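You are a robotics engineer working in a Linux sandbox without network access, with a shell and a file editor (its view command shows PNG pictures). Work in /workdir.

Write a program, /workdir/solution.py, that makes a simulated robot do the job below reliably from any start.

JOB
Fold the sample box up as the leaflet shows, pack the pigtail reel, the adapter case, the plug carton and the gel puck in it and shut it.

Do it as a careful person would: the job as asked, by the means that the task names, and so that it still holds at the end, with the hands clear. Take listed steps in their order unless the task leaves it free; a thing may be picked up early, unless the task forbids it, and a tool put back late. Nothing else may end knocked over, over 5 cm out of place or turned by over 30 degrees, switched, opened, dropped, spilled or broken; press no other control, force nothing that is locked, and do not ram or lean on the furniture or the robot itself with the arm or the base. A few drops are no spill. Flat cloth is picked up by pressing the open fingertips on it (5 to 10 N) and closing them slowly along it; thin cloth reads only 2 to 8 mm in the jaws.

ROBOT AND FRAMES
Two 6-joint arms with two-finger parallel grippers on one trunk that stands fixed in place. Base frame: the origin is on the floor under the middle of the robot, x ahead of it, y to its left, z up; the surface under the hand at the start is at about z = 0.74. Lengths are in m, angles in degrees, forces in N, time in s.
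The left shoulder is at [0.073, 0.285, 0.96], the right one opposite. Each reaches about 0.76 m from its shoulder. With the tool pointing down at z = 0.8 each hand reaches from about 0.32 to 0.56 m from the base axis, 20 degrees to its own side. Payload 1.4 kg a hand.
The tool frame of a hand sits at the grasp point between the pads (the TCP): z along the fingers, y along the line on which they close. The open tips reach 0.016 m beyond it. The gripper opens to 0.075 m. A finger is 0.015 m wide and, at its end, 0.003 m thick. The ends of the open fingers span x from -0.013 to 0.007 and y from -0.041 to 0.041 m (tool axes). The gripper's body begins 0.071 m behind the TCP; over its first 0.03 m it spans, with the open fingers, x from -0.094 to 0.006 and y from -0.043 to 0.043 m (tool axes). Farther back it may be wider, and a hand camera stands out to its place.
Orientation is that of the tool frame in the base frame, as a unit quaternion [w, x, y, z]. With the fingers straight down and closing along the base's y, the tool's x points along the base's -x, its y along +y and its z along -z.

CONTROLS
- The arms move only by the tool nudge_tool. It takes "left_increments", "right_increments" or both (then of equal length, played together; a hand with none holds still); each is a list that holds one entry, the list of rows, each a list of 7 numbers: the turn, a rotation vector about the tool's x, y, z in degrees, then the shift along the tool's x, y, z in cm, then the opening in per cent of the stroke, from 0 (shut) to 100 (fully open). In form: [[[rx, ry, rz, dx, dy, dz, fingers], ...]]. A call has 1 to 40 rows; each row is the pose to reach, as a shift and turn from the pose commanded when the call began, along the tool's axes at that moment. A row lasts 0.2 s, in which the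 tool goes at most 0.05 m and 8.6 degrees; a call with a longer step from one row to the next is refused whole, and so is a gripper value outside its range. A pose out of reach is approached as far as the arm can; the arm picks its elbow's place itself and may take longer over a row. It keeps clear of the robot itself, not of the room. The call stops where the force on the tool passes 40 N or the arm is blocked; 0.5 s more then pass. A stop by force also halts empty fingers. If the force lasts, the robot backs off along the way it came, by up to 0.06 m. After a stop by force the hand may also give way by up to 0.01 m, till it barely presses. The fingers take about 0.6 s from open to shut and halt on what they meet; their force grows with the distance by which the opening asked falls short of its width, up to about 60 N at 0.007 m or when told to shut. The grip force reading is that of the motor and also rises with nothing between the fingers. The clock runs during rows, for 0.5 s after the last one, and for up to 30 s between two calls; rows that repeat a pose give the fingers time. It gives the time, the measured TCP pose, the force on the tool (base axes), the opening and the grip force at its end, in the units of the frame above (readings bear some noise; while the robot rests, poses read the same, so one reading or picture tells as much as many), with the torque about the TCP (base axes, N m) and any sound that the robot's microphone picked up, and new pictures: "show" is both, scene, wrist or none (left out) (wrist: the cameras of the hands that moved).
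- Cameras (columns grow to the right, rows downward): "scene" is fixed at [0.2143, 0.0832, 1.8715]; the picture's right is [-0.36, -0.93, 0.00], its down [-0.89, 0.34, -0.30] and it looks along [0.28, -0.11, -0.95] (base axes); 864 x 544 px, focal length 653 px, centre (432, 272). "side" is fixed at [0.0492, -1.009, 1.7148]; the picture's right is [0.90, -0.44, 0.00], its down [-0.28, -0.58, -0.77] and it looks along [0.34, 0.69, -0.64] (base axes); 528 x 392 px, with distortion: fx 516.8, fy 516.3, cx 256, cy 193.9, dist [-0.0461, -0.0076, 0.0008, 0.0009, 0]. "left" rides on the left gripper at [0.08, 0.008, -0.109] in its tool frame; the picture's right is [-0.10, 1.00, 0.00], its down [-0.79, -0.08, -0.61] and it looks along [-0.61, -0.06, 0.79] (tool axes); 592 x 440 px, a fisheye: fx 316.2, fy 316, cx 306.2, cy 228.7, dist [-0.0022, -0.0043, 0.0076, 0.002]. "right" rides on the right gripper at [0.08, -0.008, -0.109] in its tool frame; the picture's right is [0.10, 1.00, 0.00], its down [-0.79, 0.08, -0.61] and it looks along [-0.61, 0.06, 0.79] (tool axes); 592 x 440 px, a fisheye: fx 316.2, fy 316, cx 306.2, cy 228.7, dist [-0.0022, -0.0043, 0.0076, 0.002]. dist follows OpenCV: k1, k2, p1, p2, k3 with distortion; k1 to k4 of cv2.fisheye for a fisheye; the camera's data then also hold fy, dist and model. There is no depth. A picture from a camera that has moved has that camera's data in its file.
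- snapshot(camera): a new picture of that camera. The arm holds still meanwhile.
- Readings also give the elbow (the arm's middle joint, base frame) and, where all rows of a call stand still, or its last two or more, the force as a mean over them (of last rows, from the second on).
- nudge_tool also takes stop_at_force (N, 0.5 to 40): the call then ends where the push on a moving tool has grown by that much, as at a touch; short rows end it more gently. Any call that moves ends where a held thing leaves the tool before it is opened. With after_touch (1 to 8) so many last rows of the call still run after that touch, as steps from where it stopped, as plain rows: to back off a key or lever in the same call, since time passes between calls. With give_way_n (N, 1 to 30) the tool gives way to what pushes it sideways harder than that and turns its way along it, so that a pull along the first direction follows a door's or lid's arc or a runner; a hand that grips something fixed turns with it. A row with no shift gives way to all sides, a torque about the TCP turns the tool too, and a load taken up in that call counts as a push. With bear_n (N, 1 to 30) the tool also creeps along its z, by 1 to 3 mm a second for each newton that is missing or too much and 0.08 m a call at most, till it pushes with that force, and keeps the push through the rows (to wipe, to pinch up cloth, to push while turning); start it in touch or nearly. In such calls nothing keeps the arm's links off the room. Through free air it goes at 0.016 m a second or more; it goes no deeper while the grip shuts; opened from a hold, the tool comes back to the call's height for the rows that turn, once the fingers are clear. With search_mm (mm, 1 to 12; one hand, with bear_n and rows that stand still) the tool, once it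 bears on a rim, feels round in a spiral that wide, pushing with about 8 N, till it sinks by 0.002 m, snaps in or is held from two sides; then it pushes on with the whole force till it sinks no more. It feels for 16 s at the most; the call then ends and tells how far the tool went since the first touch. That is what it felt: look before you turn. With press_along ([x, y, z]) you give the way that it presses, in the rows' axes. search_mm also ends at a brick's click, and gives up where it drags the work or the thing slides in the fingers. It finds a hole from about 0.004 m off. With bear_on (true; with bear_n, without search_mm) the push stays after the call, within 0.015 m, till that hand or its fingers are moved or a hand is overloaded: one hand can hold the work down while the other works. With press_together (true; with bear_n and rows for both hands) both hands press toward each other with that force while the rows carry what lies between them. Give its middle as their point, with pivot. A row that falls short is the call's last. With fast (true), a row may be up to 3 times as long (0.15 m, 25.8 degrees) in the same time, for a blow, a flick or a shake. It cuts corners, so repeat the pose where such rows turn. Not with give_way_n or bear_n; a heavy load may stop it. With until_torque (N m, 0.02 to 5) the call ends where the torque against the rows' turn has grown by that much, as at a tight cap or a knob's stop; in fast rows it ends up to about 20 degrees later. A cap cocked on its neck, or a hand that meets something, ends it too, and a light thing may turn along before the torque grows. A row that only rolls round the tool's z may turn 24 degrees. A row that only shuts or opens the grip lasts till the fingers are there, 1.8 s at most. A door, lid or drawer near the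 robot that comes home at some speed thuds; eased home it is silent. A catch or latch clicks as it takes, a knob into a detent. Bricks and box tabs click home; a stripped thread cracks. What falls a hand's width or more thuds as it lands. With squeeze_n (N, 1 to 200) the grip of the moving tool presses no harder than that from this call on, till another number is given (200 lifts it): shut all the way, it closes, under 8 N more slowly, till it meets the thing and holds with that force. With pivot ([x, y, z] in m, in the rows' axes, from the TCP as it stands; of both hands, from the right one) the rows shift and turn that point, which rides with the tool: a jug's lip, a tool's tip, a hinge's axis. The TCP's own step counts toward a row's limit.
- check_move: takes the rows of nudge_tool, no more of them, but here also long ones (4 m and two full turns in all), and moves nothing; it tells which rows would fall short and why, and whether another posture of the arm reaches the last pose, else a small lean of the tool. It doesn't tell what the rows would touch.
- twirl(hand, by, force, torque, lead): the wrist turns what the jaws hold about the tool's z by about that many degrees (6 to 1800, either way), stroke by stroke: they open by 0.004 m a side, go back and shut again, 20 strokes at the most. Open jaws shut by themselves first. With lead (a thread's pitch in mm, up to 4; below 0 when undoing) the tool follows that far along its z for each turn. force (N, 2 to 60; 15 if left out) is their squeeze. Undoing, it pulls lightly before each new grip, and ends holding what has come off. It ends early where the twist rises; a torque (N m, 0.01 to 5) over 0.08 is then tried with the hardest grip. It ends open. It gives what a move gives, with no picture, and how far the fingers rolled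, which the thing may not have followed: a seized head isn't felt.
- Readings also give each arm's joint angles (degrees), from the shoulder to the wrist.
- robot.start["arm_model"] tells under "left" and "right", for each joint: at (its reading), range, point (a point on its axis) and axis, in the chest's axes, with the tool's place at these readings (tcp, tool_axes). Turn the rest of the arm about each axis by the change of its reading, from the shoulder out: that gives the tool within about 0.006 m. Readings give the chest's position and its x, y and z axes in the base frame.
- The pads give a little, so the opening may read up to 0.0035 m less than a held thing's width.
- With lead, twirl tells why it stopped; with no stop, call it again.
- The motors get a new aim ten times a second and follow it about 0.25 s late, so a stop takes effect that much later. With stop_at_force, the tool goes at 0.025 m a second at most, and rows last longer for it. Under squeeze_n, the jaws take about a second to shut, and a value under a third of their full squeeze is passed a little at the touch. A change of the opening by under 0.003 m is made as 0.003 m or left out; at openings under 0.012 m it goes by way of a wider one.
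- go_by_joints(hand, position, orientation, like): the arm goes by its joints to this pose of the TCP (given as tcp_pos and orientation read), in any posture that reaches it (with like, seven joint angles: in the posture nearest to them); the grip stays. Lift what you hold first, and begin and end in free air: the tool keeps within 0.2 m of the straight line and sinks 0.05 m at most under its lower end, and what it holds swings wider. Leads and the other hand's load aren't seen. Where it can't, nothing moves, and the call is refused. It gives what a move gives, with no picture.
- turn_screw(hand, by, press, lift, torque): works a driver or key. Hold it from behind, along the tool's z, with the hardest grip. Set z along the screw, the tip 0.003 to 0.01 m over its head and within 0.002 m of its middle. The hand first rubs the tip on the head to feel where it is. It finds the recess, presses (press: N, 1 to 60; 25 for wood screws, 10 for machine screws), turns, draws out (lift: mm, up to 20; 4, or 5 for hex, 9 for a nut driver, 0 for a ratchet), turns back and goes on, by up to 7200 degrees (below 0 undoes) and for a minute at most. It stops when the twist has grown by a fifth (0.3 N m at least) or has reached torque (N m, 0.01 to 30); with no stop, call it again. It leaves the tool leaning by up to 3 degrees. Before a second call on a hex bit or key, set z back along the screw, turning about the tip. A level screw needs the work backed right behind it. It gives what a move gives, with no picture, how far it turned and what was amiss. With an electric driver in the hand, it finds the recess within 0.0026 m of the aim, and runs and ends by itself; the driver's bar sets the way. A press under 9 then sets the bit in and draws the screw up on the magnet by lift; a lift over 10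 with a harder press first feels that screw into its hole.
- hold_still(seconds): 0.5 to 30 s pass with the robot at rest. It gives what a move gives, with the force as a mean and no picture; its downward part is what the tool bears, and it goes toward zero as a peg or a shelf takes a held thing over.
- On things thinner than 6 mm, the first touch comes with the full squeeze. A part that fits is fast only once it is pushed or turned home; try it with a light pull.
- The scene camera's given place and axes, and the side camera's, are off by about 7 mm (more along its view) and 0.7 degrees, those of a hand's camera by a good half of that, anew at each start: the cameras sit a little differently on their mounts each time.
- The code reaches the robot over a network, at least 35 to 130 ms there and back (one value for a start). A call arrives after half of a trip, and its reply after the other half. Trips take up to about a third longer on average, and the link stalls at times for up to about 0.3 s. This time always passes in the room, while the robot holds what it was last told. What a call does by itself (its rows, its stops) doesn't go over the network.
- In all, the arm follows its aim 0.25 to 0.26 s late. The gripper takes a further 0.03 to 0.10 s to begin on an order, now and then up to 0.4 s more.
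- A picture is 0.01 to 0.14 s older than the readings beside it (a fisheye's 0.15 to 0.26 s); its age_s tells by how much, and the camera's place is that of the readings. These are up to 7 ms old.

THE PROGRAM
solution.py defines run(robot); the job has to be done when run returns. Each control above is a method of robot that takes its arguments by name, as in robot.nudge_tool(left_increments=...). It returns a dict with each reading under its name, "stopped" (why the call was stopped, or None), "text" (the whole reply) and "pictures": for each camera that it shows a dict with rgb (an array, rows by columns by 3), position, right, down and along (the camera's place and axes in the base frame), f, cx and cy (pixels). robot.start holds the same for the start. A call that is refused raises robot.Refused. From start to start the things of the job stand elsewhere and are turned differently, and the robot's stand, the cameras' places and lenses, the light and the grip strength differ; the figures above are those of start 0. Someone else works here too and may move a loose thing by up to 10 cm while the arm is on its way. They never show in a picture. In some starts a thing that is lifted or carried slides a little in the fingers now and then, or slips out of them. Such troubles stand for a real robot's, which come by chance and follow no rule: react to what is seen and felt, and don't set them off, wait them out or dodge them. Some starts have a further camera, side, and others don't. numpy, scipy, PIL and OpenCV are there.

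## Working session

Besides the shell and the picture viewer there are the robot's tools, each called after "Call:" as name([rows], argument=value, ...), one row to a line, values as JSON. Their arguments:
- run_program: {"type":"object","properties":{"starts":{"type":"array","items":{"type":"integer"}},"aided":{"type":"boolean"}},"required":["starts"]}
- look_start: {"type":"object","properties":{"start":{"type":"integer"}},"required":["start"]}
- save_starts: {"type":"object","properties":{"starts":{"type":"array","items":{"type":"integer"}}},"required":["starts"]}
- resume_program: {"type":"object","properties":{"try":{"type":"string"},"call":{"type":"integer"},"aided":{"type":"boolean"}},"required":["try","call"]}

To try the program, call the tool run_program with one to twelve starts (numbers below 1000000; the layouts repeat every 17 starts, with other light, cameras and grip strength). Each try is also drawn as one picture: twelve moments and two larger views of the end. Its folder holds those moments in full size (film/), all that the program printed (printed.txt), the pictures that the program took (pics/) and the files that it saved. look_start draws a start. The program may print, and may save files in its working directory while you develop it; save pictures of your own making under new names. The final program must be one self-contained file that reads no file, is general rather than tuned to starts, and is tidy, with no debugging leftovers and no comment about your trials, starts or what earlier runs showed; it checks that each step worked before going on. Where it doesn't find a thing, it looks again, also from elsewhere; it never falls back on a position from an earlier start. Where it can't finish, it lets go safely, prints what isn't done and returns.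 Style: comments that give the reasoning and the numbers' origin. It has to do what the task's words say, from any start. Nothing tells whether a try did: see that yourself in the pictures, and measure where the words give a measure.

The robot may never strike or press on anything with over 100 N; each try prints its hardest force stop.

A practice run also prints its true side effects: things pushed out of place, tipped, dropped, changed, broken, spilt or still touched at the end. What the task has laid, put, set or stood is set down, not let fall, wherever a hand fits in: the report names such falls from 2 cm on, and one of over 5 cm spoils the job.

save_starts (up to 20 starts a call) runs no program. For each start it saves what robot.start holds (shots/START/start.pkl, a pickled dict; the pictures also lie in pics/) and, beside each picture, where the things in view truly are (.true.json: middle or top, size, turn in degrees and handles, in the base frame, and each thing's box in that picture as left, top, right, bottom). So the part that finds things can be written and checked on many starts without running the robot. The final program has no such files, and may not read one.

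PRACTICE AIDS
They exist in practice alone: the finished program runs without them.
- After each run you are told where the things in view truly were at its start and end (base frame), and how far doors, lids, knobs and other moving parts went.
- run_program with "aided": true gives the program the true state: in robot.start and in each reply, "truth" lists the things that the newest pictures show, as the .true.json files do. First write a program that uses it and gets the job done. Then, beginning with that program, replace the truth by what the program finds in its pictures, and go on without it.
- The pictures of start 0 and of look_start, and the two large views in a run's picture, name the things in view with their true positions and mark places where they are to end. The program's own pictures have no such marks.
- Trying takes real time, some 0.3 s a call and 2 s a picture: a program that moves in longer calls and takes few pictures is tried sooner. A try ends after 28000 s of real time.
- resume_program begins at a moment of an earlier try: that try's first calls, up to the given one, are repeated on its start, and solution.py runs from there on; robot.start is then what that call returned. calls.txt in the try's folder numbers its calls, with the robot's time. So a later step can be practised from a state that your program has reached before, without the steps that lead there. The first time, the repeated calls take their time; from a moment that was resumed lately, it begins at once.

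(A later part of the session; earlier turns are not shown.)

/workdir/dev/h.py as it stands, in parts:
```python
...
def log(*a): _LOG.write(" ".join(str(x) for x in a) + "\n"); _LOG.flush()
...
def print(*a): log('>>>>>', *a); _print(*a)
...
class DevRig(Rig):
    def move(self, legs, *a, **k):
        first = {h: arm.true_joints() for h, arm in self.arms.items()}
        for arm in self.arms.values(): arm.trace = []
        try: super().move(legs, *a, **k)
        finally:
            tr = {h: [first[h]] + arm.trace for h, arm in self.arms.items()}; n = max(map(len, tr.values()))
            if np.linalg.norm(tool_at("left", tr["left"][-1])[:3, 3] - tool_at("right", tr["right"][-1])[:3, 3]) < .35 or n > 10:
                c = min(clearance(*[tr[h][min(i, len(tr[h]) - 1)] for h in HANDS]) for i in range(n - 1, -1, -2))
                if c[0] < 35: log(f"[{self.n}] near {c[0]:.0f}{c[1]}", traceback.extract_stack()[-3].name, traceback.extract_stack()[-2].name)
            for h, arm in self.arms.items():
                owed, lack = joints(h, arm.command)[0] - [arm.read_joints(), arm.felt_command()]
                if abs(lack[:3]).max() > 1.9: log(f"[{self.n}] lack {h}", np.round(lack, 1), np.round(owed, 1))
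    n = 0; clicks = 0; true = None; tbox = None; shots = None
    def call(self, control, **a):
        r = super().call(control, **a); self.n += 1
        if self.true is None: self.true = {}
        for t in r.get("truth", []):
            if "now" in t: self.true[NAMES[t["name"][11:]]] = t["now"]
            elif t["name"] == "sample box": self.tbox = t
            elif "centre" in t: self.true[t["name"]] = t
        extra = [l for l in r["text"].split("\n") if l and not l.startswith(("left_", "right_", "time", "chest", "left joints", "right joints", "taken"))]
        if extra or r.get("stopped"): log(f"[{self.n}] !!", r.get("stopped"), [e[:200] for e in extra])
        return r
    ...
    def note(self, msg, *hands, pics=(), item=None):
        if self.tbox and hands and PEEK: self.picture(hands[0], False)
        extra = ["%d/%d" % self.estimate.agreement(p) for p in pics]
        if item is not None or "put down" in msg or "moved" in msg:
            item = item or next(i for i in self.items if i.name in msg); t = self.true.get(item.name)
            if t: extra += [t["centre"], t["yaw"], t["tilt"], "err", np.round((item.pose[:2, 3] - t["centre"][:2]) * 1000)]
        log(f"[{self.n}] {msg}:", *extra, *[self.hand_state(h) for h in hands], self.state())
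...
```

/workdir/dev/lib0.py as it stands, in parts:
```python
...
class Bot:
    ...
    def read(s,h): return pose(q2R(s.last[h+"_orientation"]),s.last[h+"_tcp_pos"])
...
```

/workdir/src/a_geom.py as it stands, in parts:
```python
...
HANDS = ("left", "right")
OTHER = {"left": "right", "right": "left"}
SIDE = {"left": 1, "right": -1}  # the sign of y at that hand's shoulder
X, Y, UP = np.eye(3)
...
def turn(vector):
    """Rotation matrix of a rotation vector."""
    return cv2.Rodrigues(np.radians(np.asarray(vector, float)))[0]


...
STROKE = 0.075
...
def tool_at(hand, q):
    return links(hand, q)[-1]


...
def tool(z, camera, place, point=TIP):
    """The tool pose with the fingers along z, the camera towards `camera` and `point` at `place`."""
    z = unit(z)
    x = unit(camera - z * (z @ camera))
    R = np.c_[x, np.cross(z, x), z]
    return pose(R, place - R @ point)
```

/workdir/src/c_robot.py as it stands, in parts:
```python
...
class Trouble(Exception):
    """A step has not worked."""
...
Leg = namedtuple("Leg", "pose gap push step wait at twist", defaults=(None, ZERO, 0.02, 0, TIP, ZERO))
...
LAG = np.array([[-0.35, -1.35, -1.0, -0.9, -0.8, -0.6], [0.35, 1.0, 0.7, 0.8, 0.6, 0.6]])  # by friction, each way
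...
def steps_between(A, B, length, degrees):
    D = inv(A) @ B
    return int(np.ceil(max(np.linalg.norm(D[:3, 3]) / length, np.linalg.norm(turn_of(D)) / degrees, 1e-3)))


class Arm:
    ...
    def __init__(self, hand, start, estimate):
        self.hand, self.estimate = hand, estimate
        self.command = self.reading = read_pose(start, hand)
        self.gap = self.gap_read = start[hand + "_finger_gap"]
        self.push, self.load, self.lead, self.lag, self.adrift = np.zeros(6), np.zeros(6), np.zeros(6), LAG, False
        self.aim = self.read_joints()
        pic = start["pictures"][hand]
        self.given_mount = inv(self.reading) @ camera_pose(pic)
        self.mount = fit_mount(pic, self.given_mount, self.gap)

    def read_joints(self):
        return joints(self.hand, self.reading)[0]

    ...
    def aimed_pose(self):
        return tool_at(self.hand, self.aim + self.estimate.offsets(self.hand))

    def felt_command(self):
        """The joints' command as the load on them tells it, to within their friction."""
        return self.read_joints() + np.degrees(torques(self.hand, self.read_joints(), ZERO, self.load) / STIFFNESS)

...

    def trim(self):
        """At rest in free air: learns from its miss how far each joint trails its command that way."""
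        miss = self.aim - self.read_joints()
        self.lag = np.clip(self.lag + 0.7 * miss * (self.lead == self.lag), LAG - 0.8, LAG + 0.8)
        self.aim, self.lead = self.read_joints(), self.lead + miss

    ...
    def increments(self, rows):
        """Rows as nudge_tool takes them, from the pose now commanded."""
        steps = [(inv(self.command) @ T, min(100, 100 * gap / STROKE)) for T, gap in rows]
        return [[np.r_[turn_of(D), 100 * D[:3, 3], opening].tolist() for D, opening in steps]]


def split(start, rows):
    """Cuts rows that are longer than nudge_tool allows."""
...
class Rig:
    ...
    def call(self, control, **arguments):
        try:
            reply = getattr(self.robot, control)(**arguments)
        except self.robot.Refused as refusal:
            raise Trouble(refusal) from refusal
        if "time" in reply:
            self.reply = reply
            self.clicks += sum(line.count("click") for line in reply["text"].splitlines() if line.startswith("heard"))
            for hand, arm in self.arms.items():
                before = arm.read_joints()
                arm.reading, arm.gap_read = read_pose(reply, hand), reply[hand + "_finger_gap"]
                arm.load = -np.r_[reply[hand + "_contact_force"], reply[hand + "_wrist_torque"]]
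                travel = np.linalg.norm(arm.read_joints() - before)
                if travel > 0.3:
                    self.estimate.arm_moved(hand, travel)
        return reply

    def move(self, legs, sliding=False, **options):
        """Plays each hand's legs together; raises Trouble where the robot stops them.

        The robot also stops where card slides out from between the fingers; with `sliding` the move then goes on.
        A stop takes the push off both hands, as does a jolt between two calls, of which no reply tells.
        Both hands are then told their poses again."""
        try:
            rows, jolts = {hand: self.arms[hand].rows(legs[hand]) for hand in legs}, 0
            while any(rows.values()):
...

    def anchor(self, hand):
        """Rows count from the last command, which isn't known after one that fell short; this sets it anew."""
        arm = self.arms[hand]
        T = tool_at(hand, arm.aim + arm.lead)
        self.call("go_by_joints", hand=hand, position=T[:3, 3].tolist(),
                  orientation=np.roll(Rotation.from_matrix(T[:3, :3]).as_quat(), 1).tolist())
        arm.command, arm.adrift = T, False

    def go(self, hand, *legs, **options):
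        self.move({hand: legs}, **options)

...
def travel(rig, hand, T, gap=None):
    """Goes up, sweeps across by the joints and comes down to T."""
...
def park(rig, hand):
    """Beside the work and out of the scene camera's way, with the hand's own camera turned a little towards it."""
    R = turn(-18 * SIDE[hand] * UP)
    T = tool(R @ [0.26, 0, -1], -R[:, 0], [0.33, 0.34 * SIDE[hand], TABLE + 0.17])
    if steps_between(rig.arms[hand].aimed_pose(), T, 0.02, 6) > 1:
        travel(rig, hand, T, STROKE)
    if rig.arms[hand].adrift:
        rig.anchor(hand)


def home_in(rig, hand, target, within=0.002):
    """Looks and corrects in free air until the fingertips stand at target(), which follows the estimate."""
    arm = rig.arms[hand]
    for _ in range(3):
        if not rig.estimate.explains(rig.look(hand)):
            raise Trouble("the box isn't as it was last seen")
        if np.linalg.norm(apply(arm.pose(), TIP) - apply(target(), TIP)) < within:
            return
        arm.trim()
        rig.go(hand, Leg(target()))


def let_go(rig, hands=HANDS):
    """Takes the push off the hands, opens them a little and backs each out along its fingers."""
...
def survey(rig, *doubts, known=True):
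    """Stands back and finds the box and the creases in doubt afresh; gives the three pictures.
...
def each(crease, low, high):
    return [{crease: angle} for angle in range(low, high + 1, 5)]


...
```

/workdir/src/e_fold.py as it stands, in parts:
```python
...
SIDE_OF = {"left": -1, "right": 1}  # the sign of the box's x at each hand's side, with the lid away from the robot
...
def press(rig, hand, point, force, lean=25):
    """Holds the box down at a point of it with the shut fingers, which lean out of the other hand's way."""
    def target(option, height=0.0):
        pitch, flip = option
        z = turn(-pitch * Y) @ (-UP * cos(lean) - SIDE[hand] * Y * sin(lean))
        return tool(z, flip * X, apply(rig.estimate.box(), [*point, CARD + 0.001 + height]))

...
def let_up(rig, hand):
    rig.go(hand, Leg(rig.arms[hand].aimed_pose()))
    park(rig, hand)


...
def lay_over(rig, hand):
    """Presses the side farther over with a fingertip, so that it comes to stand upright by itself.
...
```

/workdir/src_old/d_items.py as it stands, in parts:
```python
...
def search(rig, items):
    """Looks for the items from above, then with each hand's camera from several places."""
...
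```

```bash
cd /workdir && ./summ 4
```

```text
## 072_start4 clear_table call 49 t=80
clear_table [157] !! again True: box 0.365 -0.050 1 y-83 t0 e[11 -5 -1]-1 
clear_table [162] !! again True: box 0.365 -0.050 1 y-83 t0 e[11 -5 -1]-1 
clear_table [228] <run_path>.Trouble: laying the blank straight hasn't worked
lack lines 8
## 072_start5 pack_items call 941 t=1249
 [11] [11] pigtail reel has moved: [0.536, 0.516, 0.75] 172.0 0 err [-1. 13.] l tip[-237 -117   52] miss[-1 -2  1][0 0 0] g75.
lay_out [142] !! again True: box 0.393 -0.033 0 y-95 t0 e[1 9 0]1 
lay_out [146] !! again True: box 0.393 -0.033 0 y-95 t0 e[1 9 0]1 
lay_out [148] !! again True: box 0.392 -0.031 0 y-95 t0 e[2 7 0]1 
lay_out [156] !! again True: box 0.393 -0.030 0 y-95 t0 e[1 6 0]1 S+=10/0 E++=16/0
lay_out [160] !! again True: box 0.395 -0.028 0 y-93 t0 e[-1  4  0]-1 E++=36/0
lay_out [164] !! again True: box 0.395 -0.028 0 y-93 t0 e[1 7 0]-0 
lay_out [182] !! again True: box 0.395 -0.017 1 y-96 t0 e[ 1 -2 -1]3 S+=128/35 E++=2/0
lay_out [187] !! again True: box 0.372 -0.053 1 y-97 t0 e[ 2  6 -1]4 lid=-0/-0 S+=79/78 E+-=-1/-0 E++=12/8
lay_out [222] !! again True: box 0.382 -0.046 0 y-93 t0 e[1 7 0]1 S-=5/-0 E-+=66/0
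lay_out [225] !! again True: box 0.382 -0.046 0 y-93 t0 e[1 7 0]1 E-+=40/0
lay_out [229] !! again True: box 0.382 -0.046 0 y-93 t0 e[1 7 0]1 
lay_out [239] !! again True: box 0.382 -0.046 0 y-93 t0 e[-1  8  0]1 
lay_out [246] !! again True: box 0.382 -0.046 1 y-93 t0 e[-1  8 -1]1 S-=34/35 E-+=-1/0
## 072_start6 front_curled call 494 t=661
lay_out [132] !! again True: box 0.392 -0.020 0 y-95 t0 e[ 1 -5  0]-0 S+=5/0 E++=25/-1
lay_out [136] !! again True: box 0.392 -0.020 0 y-95 t0 e[ 1 -5  0]-0 S+=1/0 E++=30/-1
lay_out [140] !! again True: box 0.392 -0.020 0 y-95 t0 e[ 1 -5  0]-1 
lay_out [158] !! again True: box 0.387 -0.010 1 y-97 t0 e[  6 -13  -1]1 back=-2/-0 S+=130/35 E++=3/0
lay_out [163] !! again True: box 0.371 -0.040 1 y-98 t0 e[ 3 -6 -1]2 back=0/-0 lid=-0/-0 S+=78/78 E++=11/8
sides_up [250] !! stopped in row 1 (right hand): the force on the tool passed its limit at 40 N (the readings are from after the stop); the commanded pose is n
sides_up [250] >>>>> While folding the ears in: stopped in row 1 (right hand): the force on the tool passed its limit at 40 N (the read
sides_up [251] !! None ['stops so far: 1, the hardest at 40 N']
sides_up [252] !! None ['stops so far: 1, the hardest at 40 N']
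sides_up [253] !! None ['stops so far: 1, the hardest at 40 N']
sides_up [254] !! None ['stops so far: 1, the hardest at 40 N']
sides_up [255] !! None ['stops so far: 1, the hardest at 40 N']
sides_up [256] !! None ['stops so far: 1, the hardest at 40 N']
sides_up [257] !! None ['stops so far: 1, the hardest at 40 N']
## 072_start7 front_curled call 574 t=730
 [11] [11] pigtail reel has moved: [0.47, 0.348, 0.75] -121.0 0 err [ 0. -1.] l tip[-238  282   49] miss[ 0  1 -1][0 0 0] g75.
clear_table [109] !! again True: box 0.390 -0.034 1 y-94 t0 e[-8  3 -1]8 
clear_table [113] !! again True: box 0.390 -0.034 1 y-94 t0 e[ 0 -1 -1]2 
lay_out [146] !! again True: box 0.390 -0.034 0 y-94 t0 e[8 7 0]1 
lay_out [150] !! again True: box 0.390 -0.034 0 y-94 t0 e[8 7 0]1 
lay_out [162] !! again True: box 0.390 -0.034 0 y-94 t0 e[9 7 0]1 
lay_out [172] !! again True: box 0.390 -0.034 0 y-94 t0 e[9 7 0]1 
lay_out [189] !! again True: box 0.389 -0.033 0 y-95 t0 e[9 6 0]1 
lay_out [193] !! again True: box 0.389 -0.033 0 y-95 t0 e[9 7 0]1 
lay_out [197] !! again True: box 0.389 -0.033 0 y-95 t0 e[9 7 0]1 
lay_out [204] !! again True: box 0.389 -0.032 0 y-94 t0 e[9 6 0]0 S+=33/35
lay_out [207] !! again True: box 0.388 -0.024 1 y-93 t0 e[10 -2 -1]-1 S+=128/35 E++=1/0
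lay_out [214] !! again True: box 0.375 -0.063 1 y-99 t0 e[ 4  8 -1]4 S+=78/78 E++=6/8
lay_out [242] !! again True: box 0.383 -0.044 0 y-94 t0 e[7 7 0]1 
```

```bash
cd /workdir; grep -h "\] lack" runs/072_start4/log.txt runs/072_start6/log.txt | head -24; awk '{ if (match($0,/^\[[0-9]+\]/)) n=substr($0,2,RLENGTH-2)+0; if (n>=236 && n<=251) print }' runs/072_start6/log.txt | sed -E 's/box [0-9. -]+ y-?[0-9]+ t0 //' | cut -c1-160; for k in 4 5 6 7; do grep -c "again True" runs/072_start$k/log.txt; done; grep -h "\] near" runs/072_start*/log.txt | awk '{print $3,$4,$5}' | sort -k2 | head -30
```

```text
[142] lack left [ 0.1 -2.5  1.6  0.8  0.2 -0.5] [-0.  -2.8  1.4  0.5  0.2 -0.2]
[156] lack left [-0.2  2.6 -2.5  6.3 -1.8 -0.9] [-1.4  4.6 -2.4 -3.6  4.1 -2. ]
[164] lack left [ 0.1  0.1  2.3 -3.2  1.2  0.1] [ 0.2  0.2  2.4 -3.   0.7  0.1]
[172] lack left [ 0.1  0.4  2.  -2.3 -1.   0.9] [-0.   0.4  2.  -2.4 -0.6  0.9]
[173] lack left [-0.1  0.6  2.2  2.  -0.1  0.4] [-0.   0.4  1.8 -1.1 -0.5  0.7]
[179] lack left [-0.2  2.2 -2.3  5.1 -0.8 -0.8] [-1.3  4.3 -2.  -3.8  4.7 -1.8]
[198] lack left [-0.6  2.1 -1.2  6.  -0.9 -1.3] [-1.6  4.  -1.2 -4.6  4.  -1.9]
[222] lack left [-0.3 -1.9 -0.4  0.1  0.4 -0.1] [-0.3 -1.9 -0.3  1.1  0.5 -0.5]
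[28] lack right [-0.5  1.9 -0.9  5.1  0.5 -1.1] [-0.2  1.5 -1.6  1.  -0.2 -1.3]
[32] lack left [ 0.3  2.1  0.  -0.9 -0.9  0.8] [-0.   1.8 -0.1 -1.2 -0.5  0.7]
[35] lack left [-0.4  2.4 -2.   6.1  0.4  0.5] [-0.4  1.9 -2.7  1.9  0.6  0.4]
[60] lack left [ 0.1 -2.   0.1 -1.  -2.3  1.2] [-0.1 -1.8  0.5  0.4 -0.9  0.6]
[112] lack right [-0.3  1.9 -0.5  4.7 -0.7  0.6] [-0.4  1.9 -0.9  1.1 -0.7  0.7]
[125] lack right [ 0.1 -2.1  1.3 -3.6  0.7 -0.4] [ 0.1 -1.8  1.7 -1.2  0.7 -0.6]
[131] lack right [ 0.4 -2.3  0.4 -3.3 -1.3  0.3] [  3.1  -1.9   1.2   2.5 -10.2   2.8]
[156] lack left [ 0.5 -2.1  0.8 -2.   1.9 -1.7] [ 0.7 -2.   1.1 -0.3  1.1 -1.1]
[162] lack right [-0.5 -0.6  2.  -9.5 -4.6  1.4] [-0.5  0.2  2.6 -7.9 -5.1  1.4]
[189] lack left [-0.4  2.4 -1.5  5.8  1.2  0.4] [-0.1  1.7 -2.3  1.5  0.3  0.6]
[197] lack left [-0.  -2.3  0.1 -2.7  0.9  0.4] [ 2.7 -1.4  0.9  0.9 -6.7  2.5]
[198] lack left [ 0.3 -2.2  0.3 -4.7  0.2  0.7] [ 2.5 -1.3  1.3  0.1 -6.6  2.7]
[199] lack left [ 0.4 -2.2  0.9 -4.5 -0.4  0.7] [ 2.4 -1.3  1.7 -0.7 -6.6  2.4]
[256] lack right [-0.6 -2.   0.3 -2.1  0.2 -0.4] [-0.5 -1.9  0.7  0.6  0.  -0.6]
[276] lack left [ 0.4 -2.  -1.5  1.8 -1.1  0.4] [ 0.3 -2.  -1.4  2.4 -1.1  0.6]
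[279] lack left [ 0.3 -2.4 -1.3  1.  -0.1 -0.8] [ 0.5 -2.4 -1.1  2.6 -1.2 -0.8]
[237] look left 113/1 l tip[-122    2   27] miss[ 4  1 -1][0 0 0] g0.0/41 F[1 1 1] e[ 1 -3  0]-1 
[240] look left 87/1 l tip[-122    0   31] miss[0 0 1][0 0 0] g0.0/41 F[0 0 0] e[ 1 -3  0]-1 
[250] !! stopped in row 1 (right hand): the force on the tool passed its limit at 40 N (the readings are from after the stop); the commanded pose is now the mea
>>>>> While folding the ears in: stopped in row 1 (right hand): the force on the tool passed its limit at 40 N (the readings are from after the stop); the comma
[251] !! None ['stops so far: 1, the hardest at 40 N']
2
24
19
23
18mm crease_over go
22mm crease_over go
32rr crease_over go
32rr crease_over go
32rr unhand go
```

```bash
cd /workdir && cat > solution.py <<'EOF'
def run(robot):
    def p(s): print(s["time"], [s[h + k] for h in ("right",) for k in ("_tcp_pos", "_contact_force", "_wrist_torque", "_finger_force", "_finger_gap", "_joint angles")], s["left_tcp_pos"], s["left_contact_force"], (s["stopped"] or "")[:60])
    p(robot.start)
    robot.snapshot(camera="right")
    for k in range(3): p(robot.hold_still(seconds=1))
    for k in range(5): p(robot.nudge_tool(left_increments=[[[0,0,0,0,-0.4,0.2,0]]], show="none"))
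EOF
sed -n '241,251p' runs/072_start6/calls.txt | tr '\n' ';'
```

```text
241 320.2 s nudge_tool;242 321.2 s nudge_tool;243 322.0 s nudge_tool;244 322.8 s nudge_tool;245 323.6 s nudge_tool;246 324.4 s nudge_tool;247 325.2 s nudge_tool;248 326.0 s nudge_tool;249 326.8 s nudge_tool;250 327.9 s nudge_tool;251 329.5 s nudge_tool;
```

Call:
resume_program(try="072_start6", call=248, aided=false)

```text
start 6: the program ran to its end; ended at 335 s after 9 calls; force stops 1, the hardest at 40 N; side effects: wb box is still touched; wb box left side is still touched; picture: runs/073_start6/film.png
truly, at the start (base frame, m): sample box middle [0.4, 0.058, 0.741], turned -121.0 degrees; pigtail reel middle [0.659, 0.159, 0.75], turned -14.0 degrees; sample box inside top [0.401, 0.057, 0.743], turned -121.0 degrees; adapter case middle [0.545, -0.333, 0.75], turned -127.0 degrees; plug carton middle [0.336, 0.41, 0.749], turned 129.0 degrees; gel puck middle [0.447, -0.267, 0.749], turned 93.0 degrees; sample box left front ear middle [0.372, 0.208, 0.741], turned to -0.0 degrees (shut 90.0, open 0.0); sample box front wall middle [0.315, 0.109, 0.741], turned to -0.0 degrees (shut 90.0, open 0.0); sample box wall top middle [0.293, 0.122, 0.741], turned to -0.0 degrees (shut 90.0, open 0.0); sample box inner wall middle [0.271, 0.136, 0.741], turned to -0.0 degrees (shut 90.0, open 0.0); sample box left side middle [0.459, 0.155, 0.741], turned to 0.0 degrees (shut 90.0, open 0.0); sample box right side middle [0.34, -0.04, 0.741], turned to 0.0 degrees (shut 90.0, open 0.0); sample box right front ear middle [0.253, 0.013, 0.741], turned to -0.0 degrees (shut 90.0, open 0.0); sample box left back ear middle [0.543, 0.104, 0.741], turned to 0.0 degrees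 (shut 90.0, open 0.0); sample box back wall middle [0.485, 0.006, 0.741], turned to -0.0 degrees (shut 90.0, open 0.0); sample box right back ear middle [0.425, -0.091, 0.741], turned to 0.0 degrees (shut 90.0, open 0.0)
truly, at the end (base frame, m): sample box middle [0.383, -0.037, 0.742], turned -89.0 degrees; pigtail reel middle [0.42, 0.427, 0.75], turned 15.0 degrees; sample box inside top [0.384, -0.037, 0.743], turned -89.0 degrees; adapter case middle [0.361, -0.427, 0.75], turned -180.0 degrees; plug carton middle [0.336, 0.41, 0.749], turned 129.0 degrees; gel puck middle [0.463, -0.428, 0.749], turned 129.0 degrees; sample box left side middle [0.381, 0.046, 0.763], turned to 111.2 degrees (shut 90.0, open 0.0); sample box right side middle [0.384, -0.133, 0.764], turned to 77.6 degrees (shut 90.0, open 0.0); sample box left back ear middle [0.48, 0.046, 0.762], turned to 4.3 degrees (shut 90.0, open 0.0); sample box left front ear middle [0.28, 0.045, 0.763], turned to -0.6 degrees (shut 90.0, open 0.0); sample box front wall middle [0.283, -0.038, 0.742], turned to 0.4 degrees (shut 90.0, open 0.0); sample box back wall middle [0.482, -0.035, 0.742], turned to -0.1 degrees (shut 90.0, open 0.0); sample box right back ear middle [0.482, -0.127, 0.765], turned to 10.9 degrees (shut 90.0, open 0.0); sample box right front ear middle [0.282, -0.135, 0.763], turned to -0.5 degrees (shut 90.0, open 0.0); sample box wall top middle [0.257, -0.039, 0.742], turned to -0.0 degrees (shut 90.0, open 0.0); sample box inner wall middle [0.232, -0.039, 0.742], turned to -0.0 degrees (shut 90.0, open 0.0)
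truly, parts that move: sample box left front ear turns from 90 (shut) to 0 (open) degrees: -0 at the start, -0.6 to 0.3 on the way, -0.6 at the end; sample box front wall turns from 90 (shut) to 0 (open) degrees: -0 at the start, -0.1 to 0.8 on the way, 0.4 at the end; sample box wall top turns from 90 (shut) to 0 (open) degrees: -0 at the start, -0 to 0.1 on the way, -0 at the end; sample box inner wall turns from 90 (shut) to 0 (open) degrees: -0 at the start, -0 to -0 on the way, -0 at the end; sample box left side turns from 90 (shut) to 0 (open) degrees: 0 at the start, 0 to 131.1 on the way, 111.2 at the end; sample box right side turns from 90 (shut) to 0 (open) degrees: 0 at the start, 0 to 134.3 on the way, 77.6 at the end; sample box right front ear turns from 90 (shut) to 0 (open) degrees: -0 at the start, -0.6 to -0 on the way, -0.5 at the end; sample box left back ear turns from 90 (shut) to 0 (open) degrees: 0 at the start, -0.6 to 88.6 on the way, 4.3 at the end
326.0 [[0.3814, -0.079, 0.756], [0.4, -4.3, 21.0], [0.04, -0.15, 0.03], 37.7, 0.0, [21.1, 43.5, 0.0, 104.9, 21.3, 62.8, 22.2]] [0.3836, 0.0487, 0.7949] [-0.7, 7.1, 4.9] 
327.7 [[0.3814, -0.079, 0.7561], [-0.4, -2.0, 20.4], [0.07, -0.13, -0.02], 37.5, 0.0, [21.1, 43.5, 0.0, 104.9, 21.4, 62.8, 22.2]] [0.3834, 0.0475, 0.7945] [-1.0, 5.7, 5.0] 
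329.3 [[0.3814, -0.079, 0.7561], [-0.8, -3.3, 19.4], [0.04, -0.08, 0.0], 37.8, 0.0, [21.1, 43.5, 0.0, 104.9, 21.4, 62.8, 22.2]] [0.3833, 0.0465, 0.7943] [-2.0, 6.3, 5.1] 
330.8 [[0.3814, -0.079, 0.7561], [-0.5, -2.0, 19.6], [0.04, -0.09, 0.0], 38.5, 0.0, [21.1, 43.5, 0.0, 104.9, 21.4, 62.8, 22.2]] [0.3835, 0.0456, 0.7937] [-1.6, 6.2, 4.8] 
332.0 [[0.383, -0.0769, 0.7587], [0.6, -1.4, 0.9], [0.0, 0.03, -0.02], 0.0, 0.0, [21.0, 43.3, 0.0, 104.8, 21.1, 62.2, 22.6]] [0.3842, 0.0403, 0.7882] [0.9, 0.1, 0.4] stopped in row 1 (right hand): the force on the tool passed 
332.8 [[0.3831, -0.0768, 0.759], [0.6, 0.0, 1.1], [0.03, -0.01, -0.01], 0.1, 0.0, [21.0, 43.3, 0.0, 104.8, 21.1, 62.2, 22.6]] [0.3828, 0.0441, 0.7878] [0.0, 1.0, 0.9] 
333.6 [[0.3831, -0.0768, 0.759], [-0.2, -0.4, 0.6], [0.0, 0.0, 0.03], 0.0, 0.0, [21.0, 43.3, 0.0, 104.8, 21.1, 62.2, 22.6]] [0.3826, 0.0442, 0.7878] [-0.8, 2.8, 1.4] 
334.4 [[0.383, -0.0768, 0.759], [-0.4, -1.1, 1.7], [0.0, -0.01, 0.01], 0.0, 0.0, [21.0, 43.3, 0.0, 104.8, 21.2, 62.2, 22.6]] [0.3823, 0.0444, 0.7891] [-0.7, 3.3, 0.5] 
335.1 [[0.383, -0.0769, 0.759], [-0.4, -1.2, 2.5], [0.01, 0.0, 0.02], 0.0, 0.0, [21.0, 43.3, 0.0, 104.8, 21.2, 62.2, 22.6]] [0.3823, 0.0427, 0.7888] [-1.9, 3.8, 1.6]
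```

```bash
cd /workdir && python3 - <<'EOF'
p='src/c_robot.py'; s=open(p).read()
a=s.index('    def felt_command('); b=s.index('    def trim(')
s=s[:a]+s[b:]
s=s.replace("self.push, self.load, self.lead, self.lag, self.adrift = np.zeros(6), np.zeros(6), np.zeros(6), LAG, False","self.push, self.lead, self.lag, self.adrift = np.zeros(6), np.zeros(6), LAG, False")
s=s.replace('''                arm.load = -np.r_[reply[hand + "_contact_force"], reply[hand + "_wrist_torque"]]
''','')
a=s.index('    def move(self, legs'); b=s.index('    def anchor(')
s=s[:a]+'''    def has_let_up(self, hand):
        """An overload between two calls acts as a stop of which no reply tells, except that a hard push is gone."""
        return -self.arms[hand].push[2] > 8 and np.linalg.norm(self.reply[hand + "_contact_force"]) < 4

    def move(self, legs, sliding=False, **options):
        """Plays each hand's legs together; raises Trouble where the robot stops them.

        The robot also stops where card slides out from between the fingers; with `sliding` the move
        then goes on. A stop takes the push off both hands, so the other one is told its pose again."""
        try:
            rows = {hand: self.arms[hand].rows(legs[hand]) for hand in legs}
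            while any(rows.values()):
                rows = {hand: split(self.arms[hand].command, rows[hand]) for hand in rows}
                count = max(map(len, rows.values()))
                rows = {hand: rest + rest[-1:] * (count - len(rest)) for hand, rest in rows.items()}
                arguments = {hand + "_increments": self.arms[hand].increments(rows[hand][:40]) for hand in rows}
                reply, done = self.call("nudge_tool", show="none", **arguments, **options), 40
                for hand in rows:
                    self.arms[hand].command = rows[hand][:40][-1][0]
                    self.arms[hand].adrift |= "out of reach" in reply["text"]
                if reply["stopped"]:
                    for hand, arm in self.arms.items():
                        rows.setdefault(hand, [(arm.command, arm.gap)] * count)
                        arm.command = arm.reading
                    if not (sliding and "left the tool" in reply["stopped"]):
                        raise Trouble(reply["stopped"])
                    done = min(int(re.search(r"row (\\d+)", reply["stopped"])[1]), count - 1)
                elif any(self.has_let_up(hand) for hand in HANDS if hand not in rows):
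                    for arm in self.arms.values():
                        arm.command, arm.adrift = arm.reading, True
                    raise Trouble("the hand that held the box down has let up")
                if max(map(float, re.findall(r"short by ([\\d.]+) m", reply["text"])), default=0) > 0.008:
                    raise Trouble("an arm fell short of its pose")
                rows = {hand: rest[done:] for hand, rest in rows.items()}
        except Trouble:
            for arm in self.arms.values():
                arm.aim, arm.push, arm.lead = arm.read_joints(), np.zeros(6), np.zeros(6)
            raise

'''+s[b:]
# a large miss in free air means that the command has been lost track of
s=s.replace('''        arm.trim()
        rig.go(hand, Leg(target()))
''','''        arm.trim()
        rig.go(hand, Leg(target()))
''')
s=s.replace('''    if rig.arms[hand].adrift:
        rig.anchor(hand)
''','''    if arm.adrift or abs(arm.aim - arm.read_joints())[:3].max() > 1.6:
        rig.anchor(hand)
''').replace('''    if steps_between(rig.arms[hand].aimed_pose(), T, 0.02, 6) > 1:
        travel(rig, hand, T, STROKE)
''','''    if steps_between(arm.aimed_pose(), T, 0.02, 6) > 1:
        travel(rig, hand, T, STROKE)
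''').replace('''    R = turn(-18 * SIDE[hand] * UP)
    T = tool(R @ [0.26''','''    arm, R = rig.arms[hand], turn(-18 * SIDE[hand] * UP)
    T = tool(R @ [0.26''')
s=s.replace('''        arm = self.arms[hand]
        T = tool_at(hand, arm.aim + arm.lead)
''','''        arm = self.arms[hand]
        T = tool_at(hand, arm.aim + arm.lead)
        self.note(f"!! anchor {np.round(arm.aim - arm.read_joints(), 1)}")
''')
open(p,'w').write(s)
p='dev/h.py'; s=open(p).read()
a=s.index('            for h, arm in self.arms.items():\n                owed'); b=s.index('    n = 0; clicks')
s=s[:a]+s[b:]
s=s.replace('"left joints", "right joints", "taken"))','"left joints", "right joints", "taken", "stops so far"))')
open(p,'w').write(s)
EOF
cat > dev/g2.py <<'EOF'

_call = DevRig.call
def call(self, control, **a):
    r = _call(self, control, **a)
    if getattr(self, "watch", 0) and control == "nudge_tool": log(f"   [{self.n}]", *[np.round(r[h + "_contact_force"]).astype(int) for h in HANDS])
    return r
DevRig.call = call
def trial(rig):
    for hand, force, lean in (("left", 9, 29), ("right", 9, 29), ("left", 16, 12), ("right", 16, 12)):
        s = SIDE_OF[hand]; log("--- trial", hand, force, lean)
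        try:
            press(rig, OTHER[hand], (-0.04 * s - 0.015 * s * (lean < 20), 0), force, lean)
            rig.watch = force == 9 and hand == "left"; lay_over(rig, hand); rig.watch = 0
            let_up(rig, OTHER[hand])
        except Trouble as t:
            print(t); rig.watch = 0; let_go(rig)
        survey(rig, each(("side", s), 60, 105))
STAGES = STAGES[:3] + [("t", trial)]
EOF
./mk g2; grep "mark sides_up" runs/072_start5/log.txt; echo "072_start5 sides_up" > resume.txt; grep -B3 -E "passed its limit" runs/072_start5/log.txt | grep -v ">>>" | sed -E 's/box [0-9. -]+ y-?[0-9]+ t0 //' | cut -c1-130
```

```text
=== mark sides_up call 263 t=333
[355] look right 114/0 r tip[126   2  31] miss[2 1 0][ 0 -1  0] g0.0/42 F[0 0 0] e[1 9 0]1 
[358] look right 98/0 r tip[124  -3  32] miss[ 5 -3 -1][-1 -1 -1] g0.0/43 F[ 1 -2  0] e[1 9 0]1 
[361] look right 91/0 r tip[119   0  32] miss[ 0  0 -1][0 0 0] g0.0/42 F[ 1 -1  0] e[1 9 0]1 
[370] !! stopped in row 1 (left hand): the force on the tool passed its limit at 40 N (the readings are from after the stop); the 
--
[421] !! None ['stops so far: 1, the hardest at 40 N']
[422] !! None ['stops so far: 1, the hardest at 40 N']
[423] !! None ['stops so far: 1, the hardest at 40 N']
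[424] !! stopped in row 1 (left hand): the force on the tool passed its limit at 40 N (the readings are from after the stop); the 
--
[469] lack right [ 0.6  2.3 -0.5  1.5  0.3  0.6] [ 1.9  2.3 -1.2 -3.7 -5.   2.3]
[470] !! None ['stops so far: 2, the hardest at 40 N']
[470] lack right [ 0.8  2.  -0.5  1.6 -0.8  0.6] [ 1.9  2.5 -1.  -4.3 -5.5  2.5]
[471] !! stopped in row 1 (left hand): the force on the tool passed its limit at 40 N (the readings are from after the stop); the 
```

```bash
cd /workdir && ls && cat resume.txt && cat dev/g2.py && wc -l src/*.py dev/h.py
```

```text
G.py
L.py
__pycache__
dev
dry.py
dryx.py
geo.py
ld.py
lg
lgf
lgs
log.txt
mk
mont.py
pics
resume.txt
runs
shots
solution.py
src
src_old
start0
summ
t.py
t1.py
t10.py
t11.py
t12.py
t13.py
t14.py
t15.py
t16.py
t17.py
t18.py
t2.py
t3.pkl
t3.py
t4.py
t5.py
t6.py
t7.py
t8.py
t9.py
v.py
va.py
072_start5 sides_up

_call = DevRig.call
def call(self, control, **a):
    r = _call(self, control, **a)
    if getattr(self, "watch", 0) and control == "nudge_tool": log(f"   [{self.n}]", *[np.round(r[h + "_contact_force"]).astype(int) for h in HANDS])
    return r
DevRig.call = call
def trial(rig):
    for hand, force, lean in (("left", 9, 29), ("right", 9, 29), ("left", 16, 12), ("right", 16, 12)):
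        s = SIDE_OF[hand]; log("--- trial", hand, force, lean)
        try:
            press(rig, OTHER[hand], (-0.04 * s - 0.015 * s * (lean < 20), 0), force, lean)
            rig.watch = force == 9 and hand == "left"; lay_over(rig, hand); rig.watch = 0
            let_up(rig, OTHER[hand])
        except Trouble as t:
            print(t); rig.watch = 0; let_go(rig)
        survey(rig, each(("side", s), 60, 105))
STAGES = STAGES[:3] + [("t", trial)]
   150 src/a_geom.py
   499 src/b_vision.py
   357 src/c_robot.py
   199 src/d_items.py
   786 src/e_fold.py
   121 src/f_main.py
   104 dev/h.py
  2216 total
```

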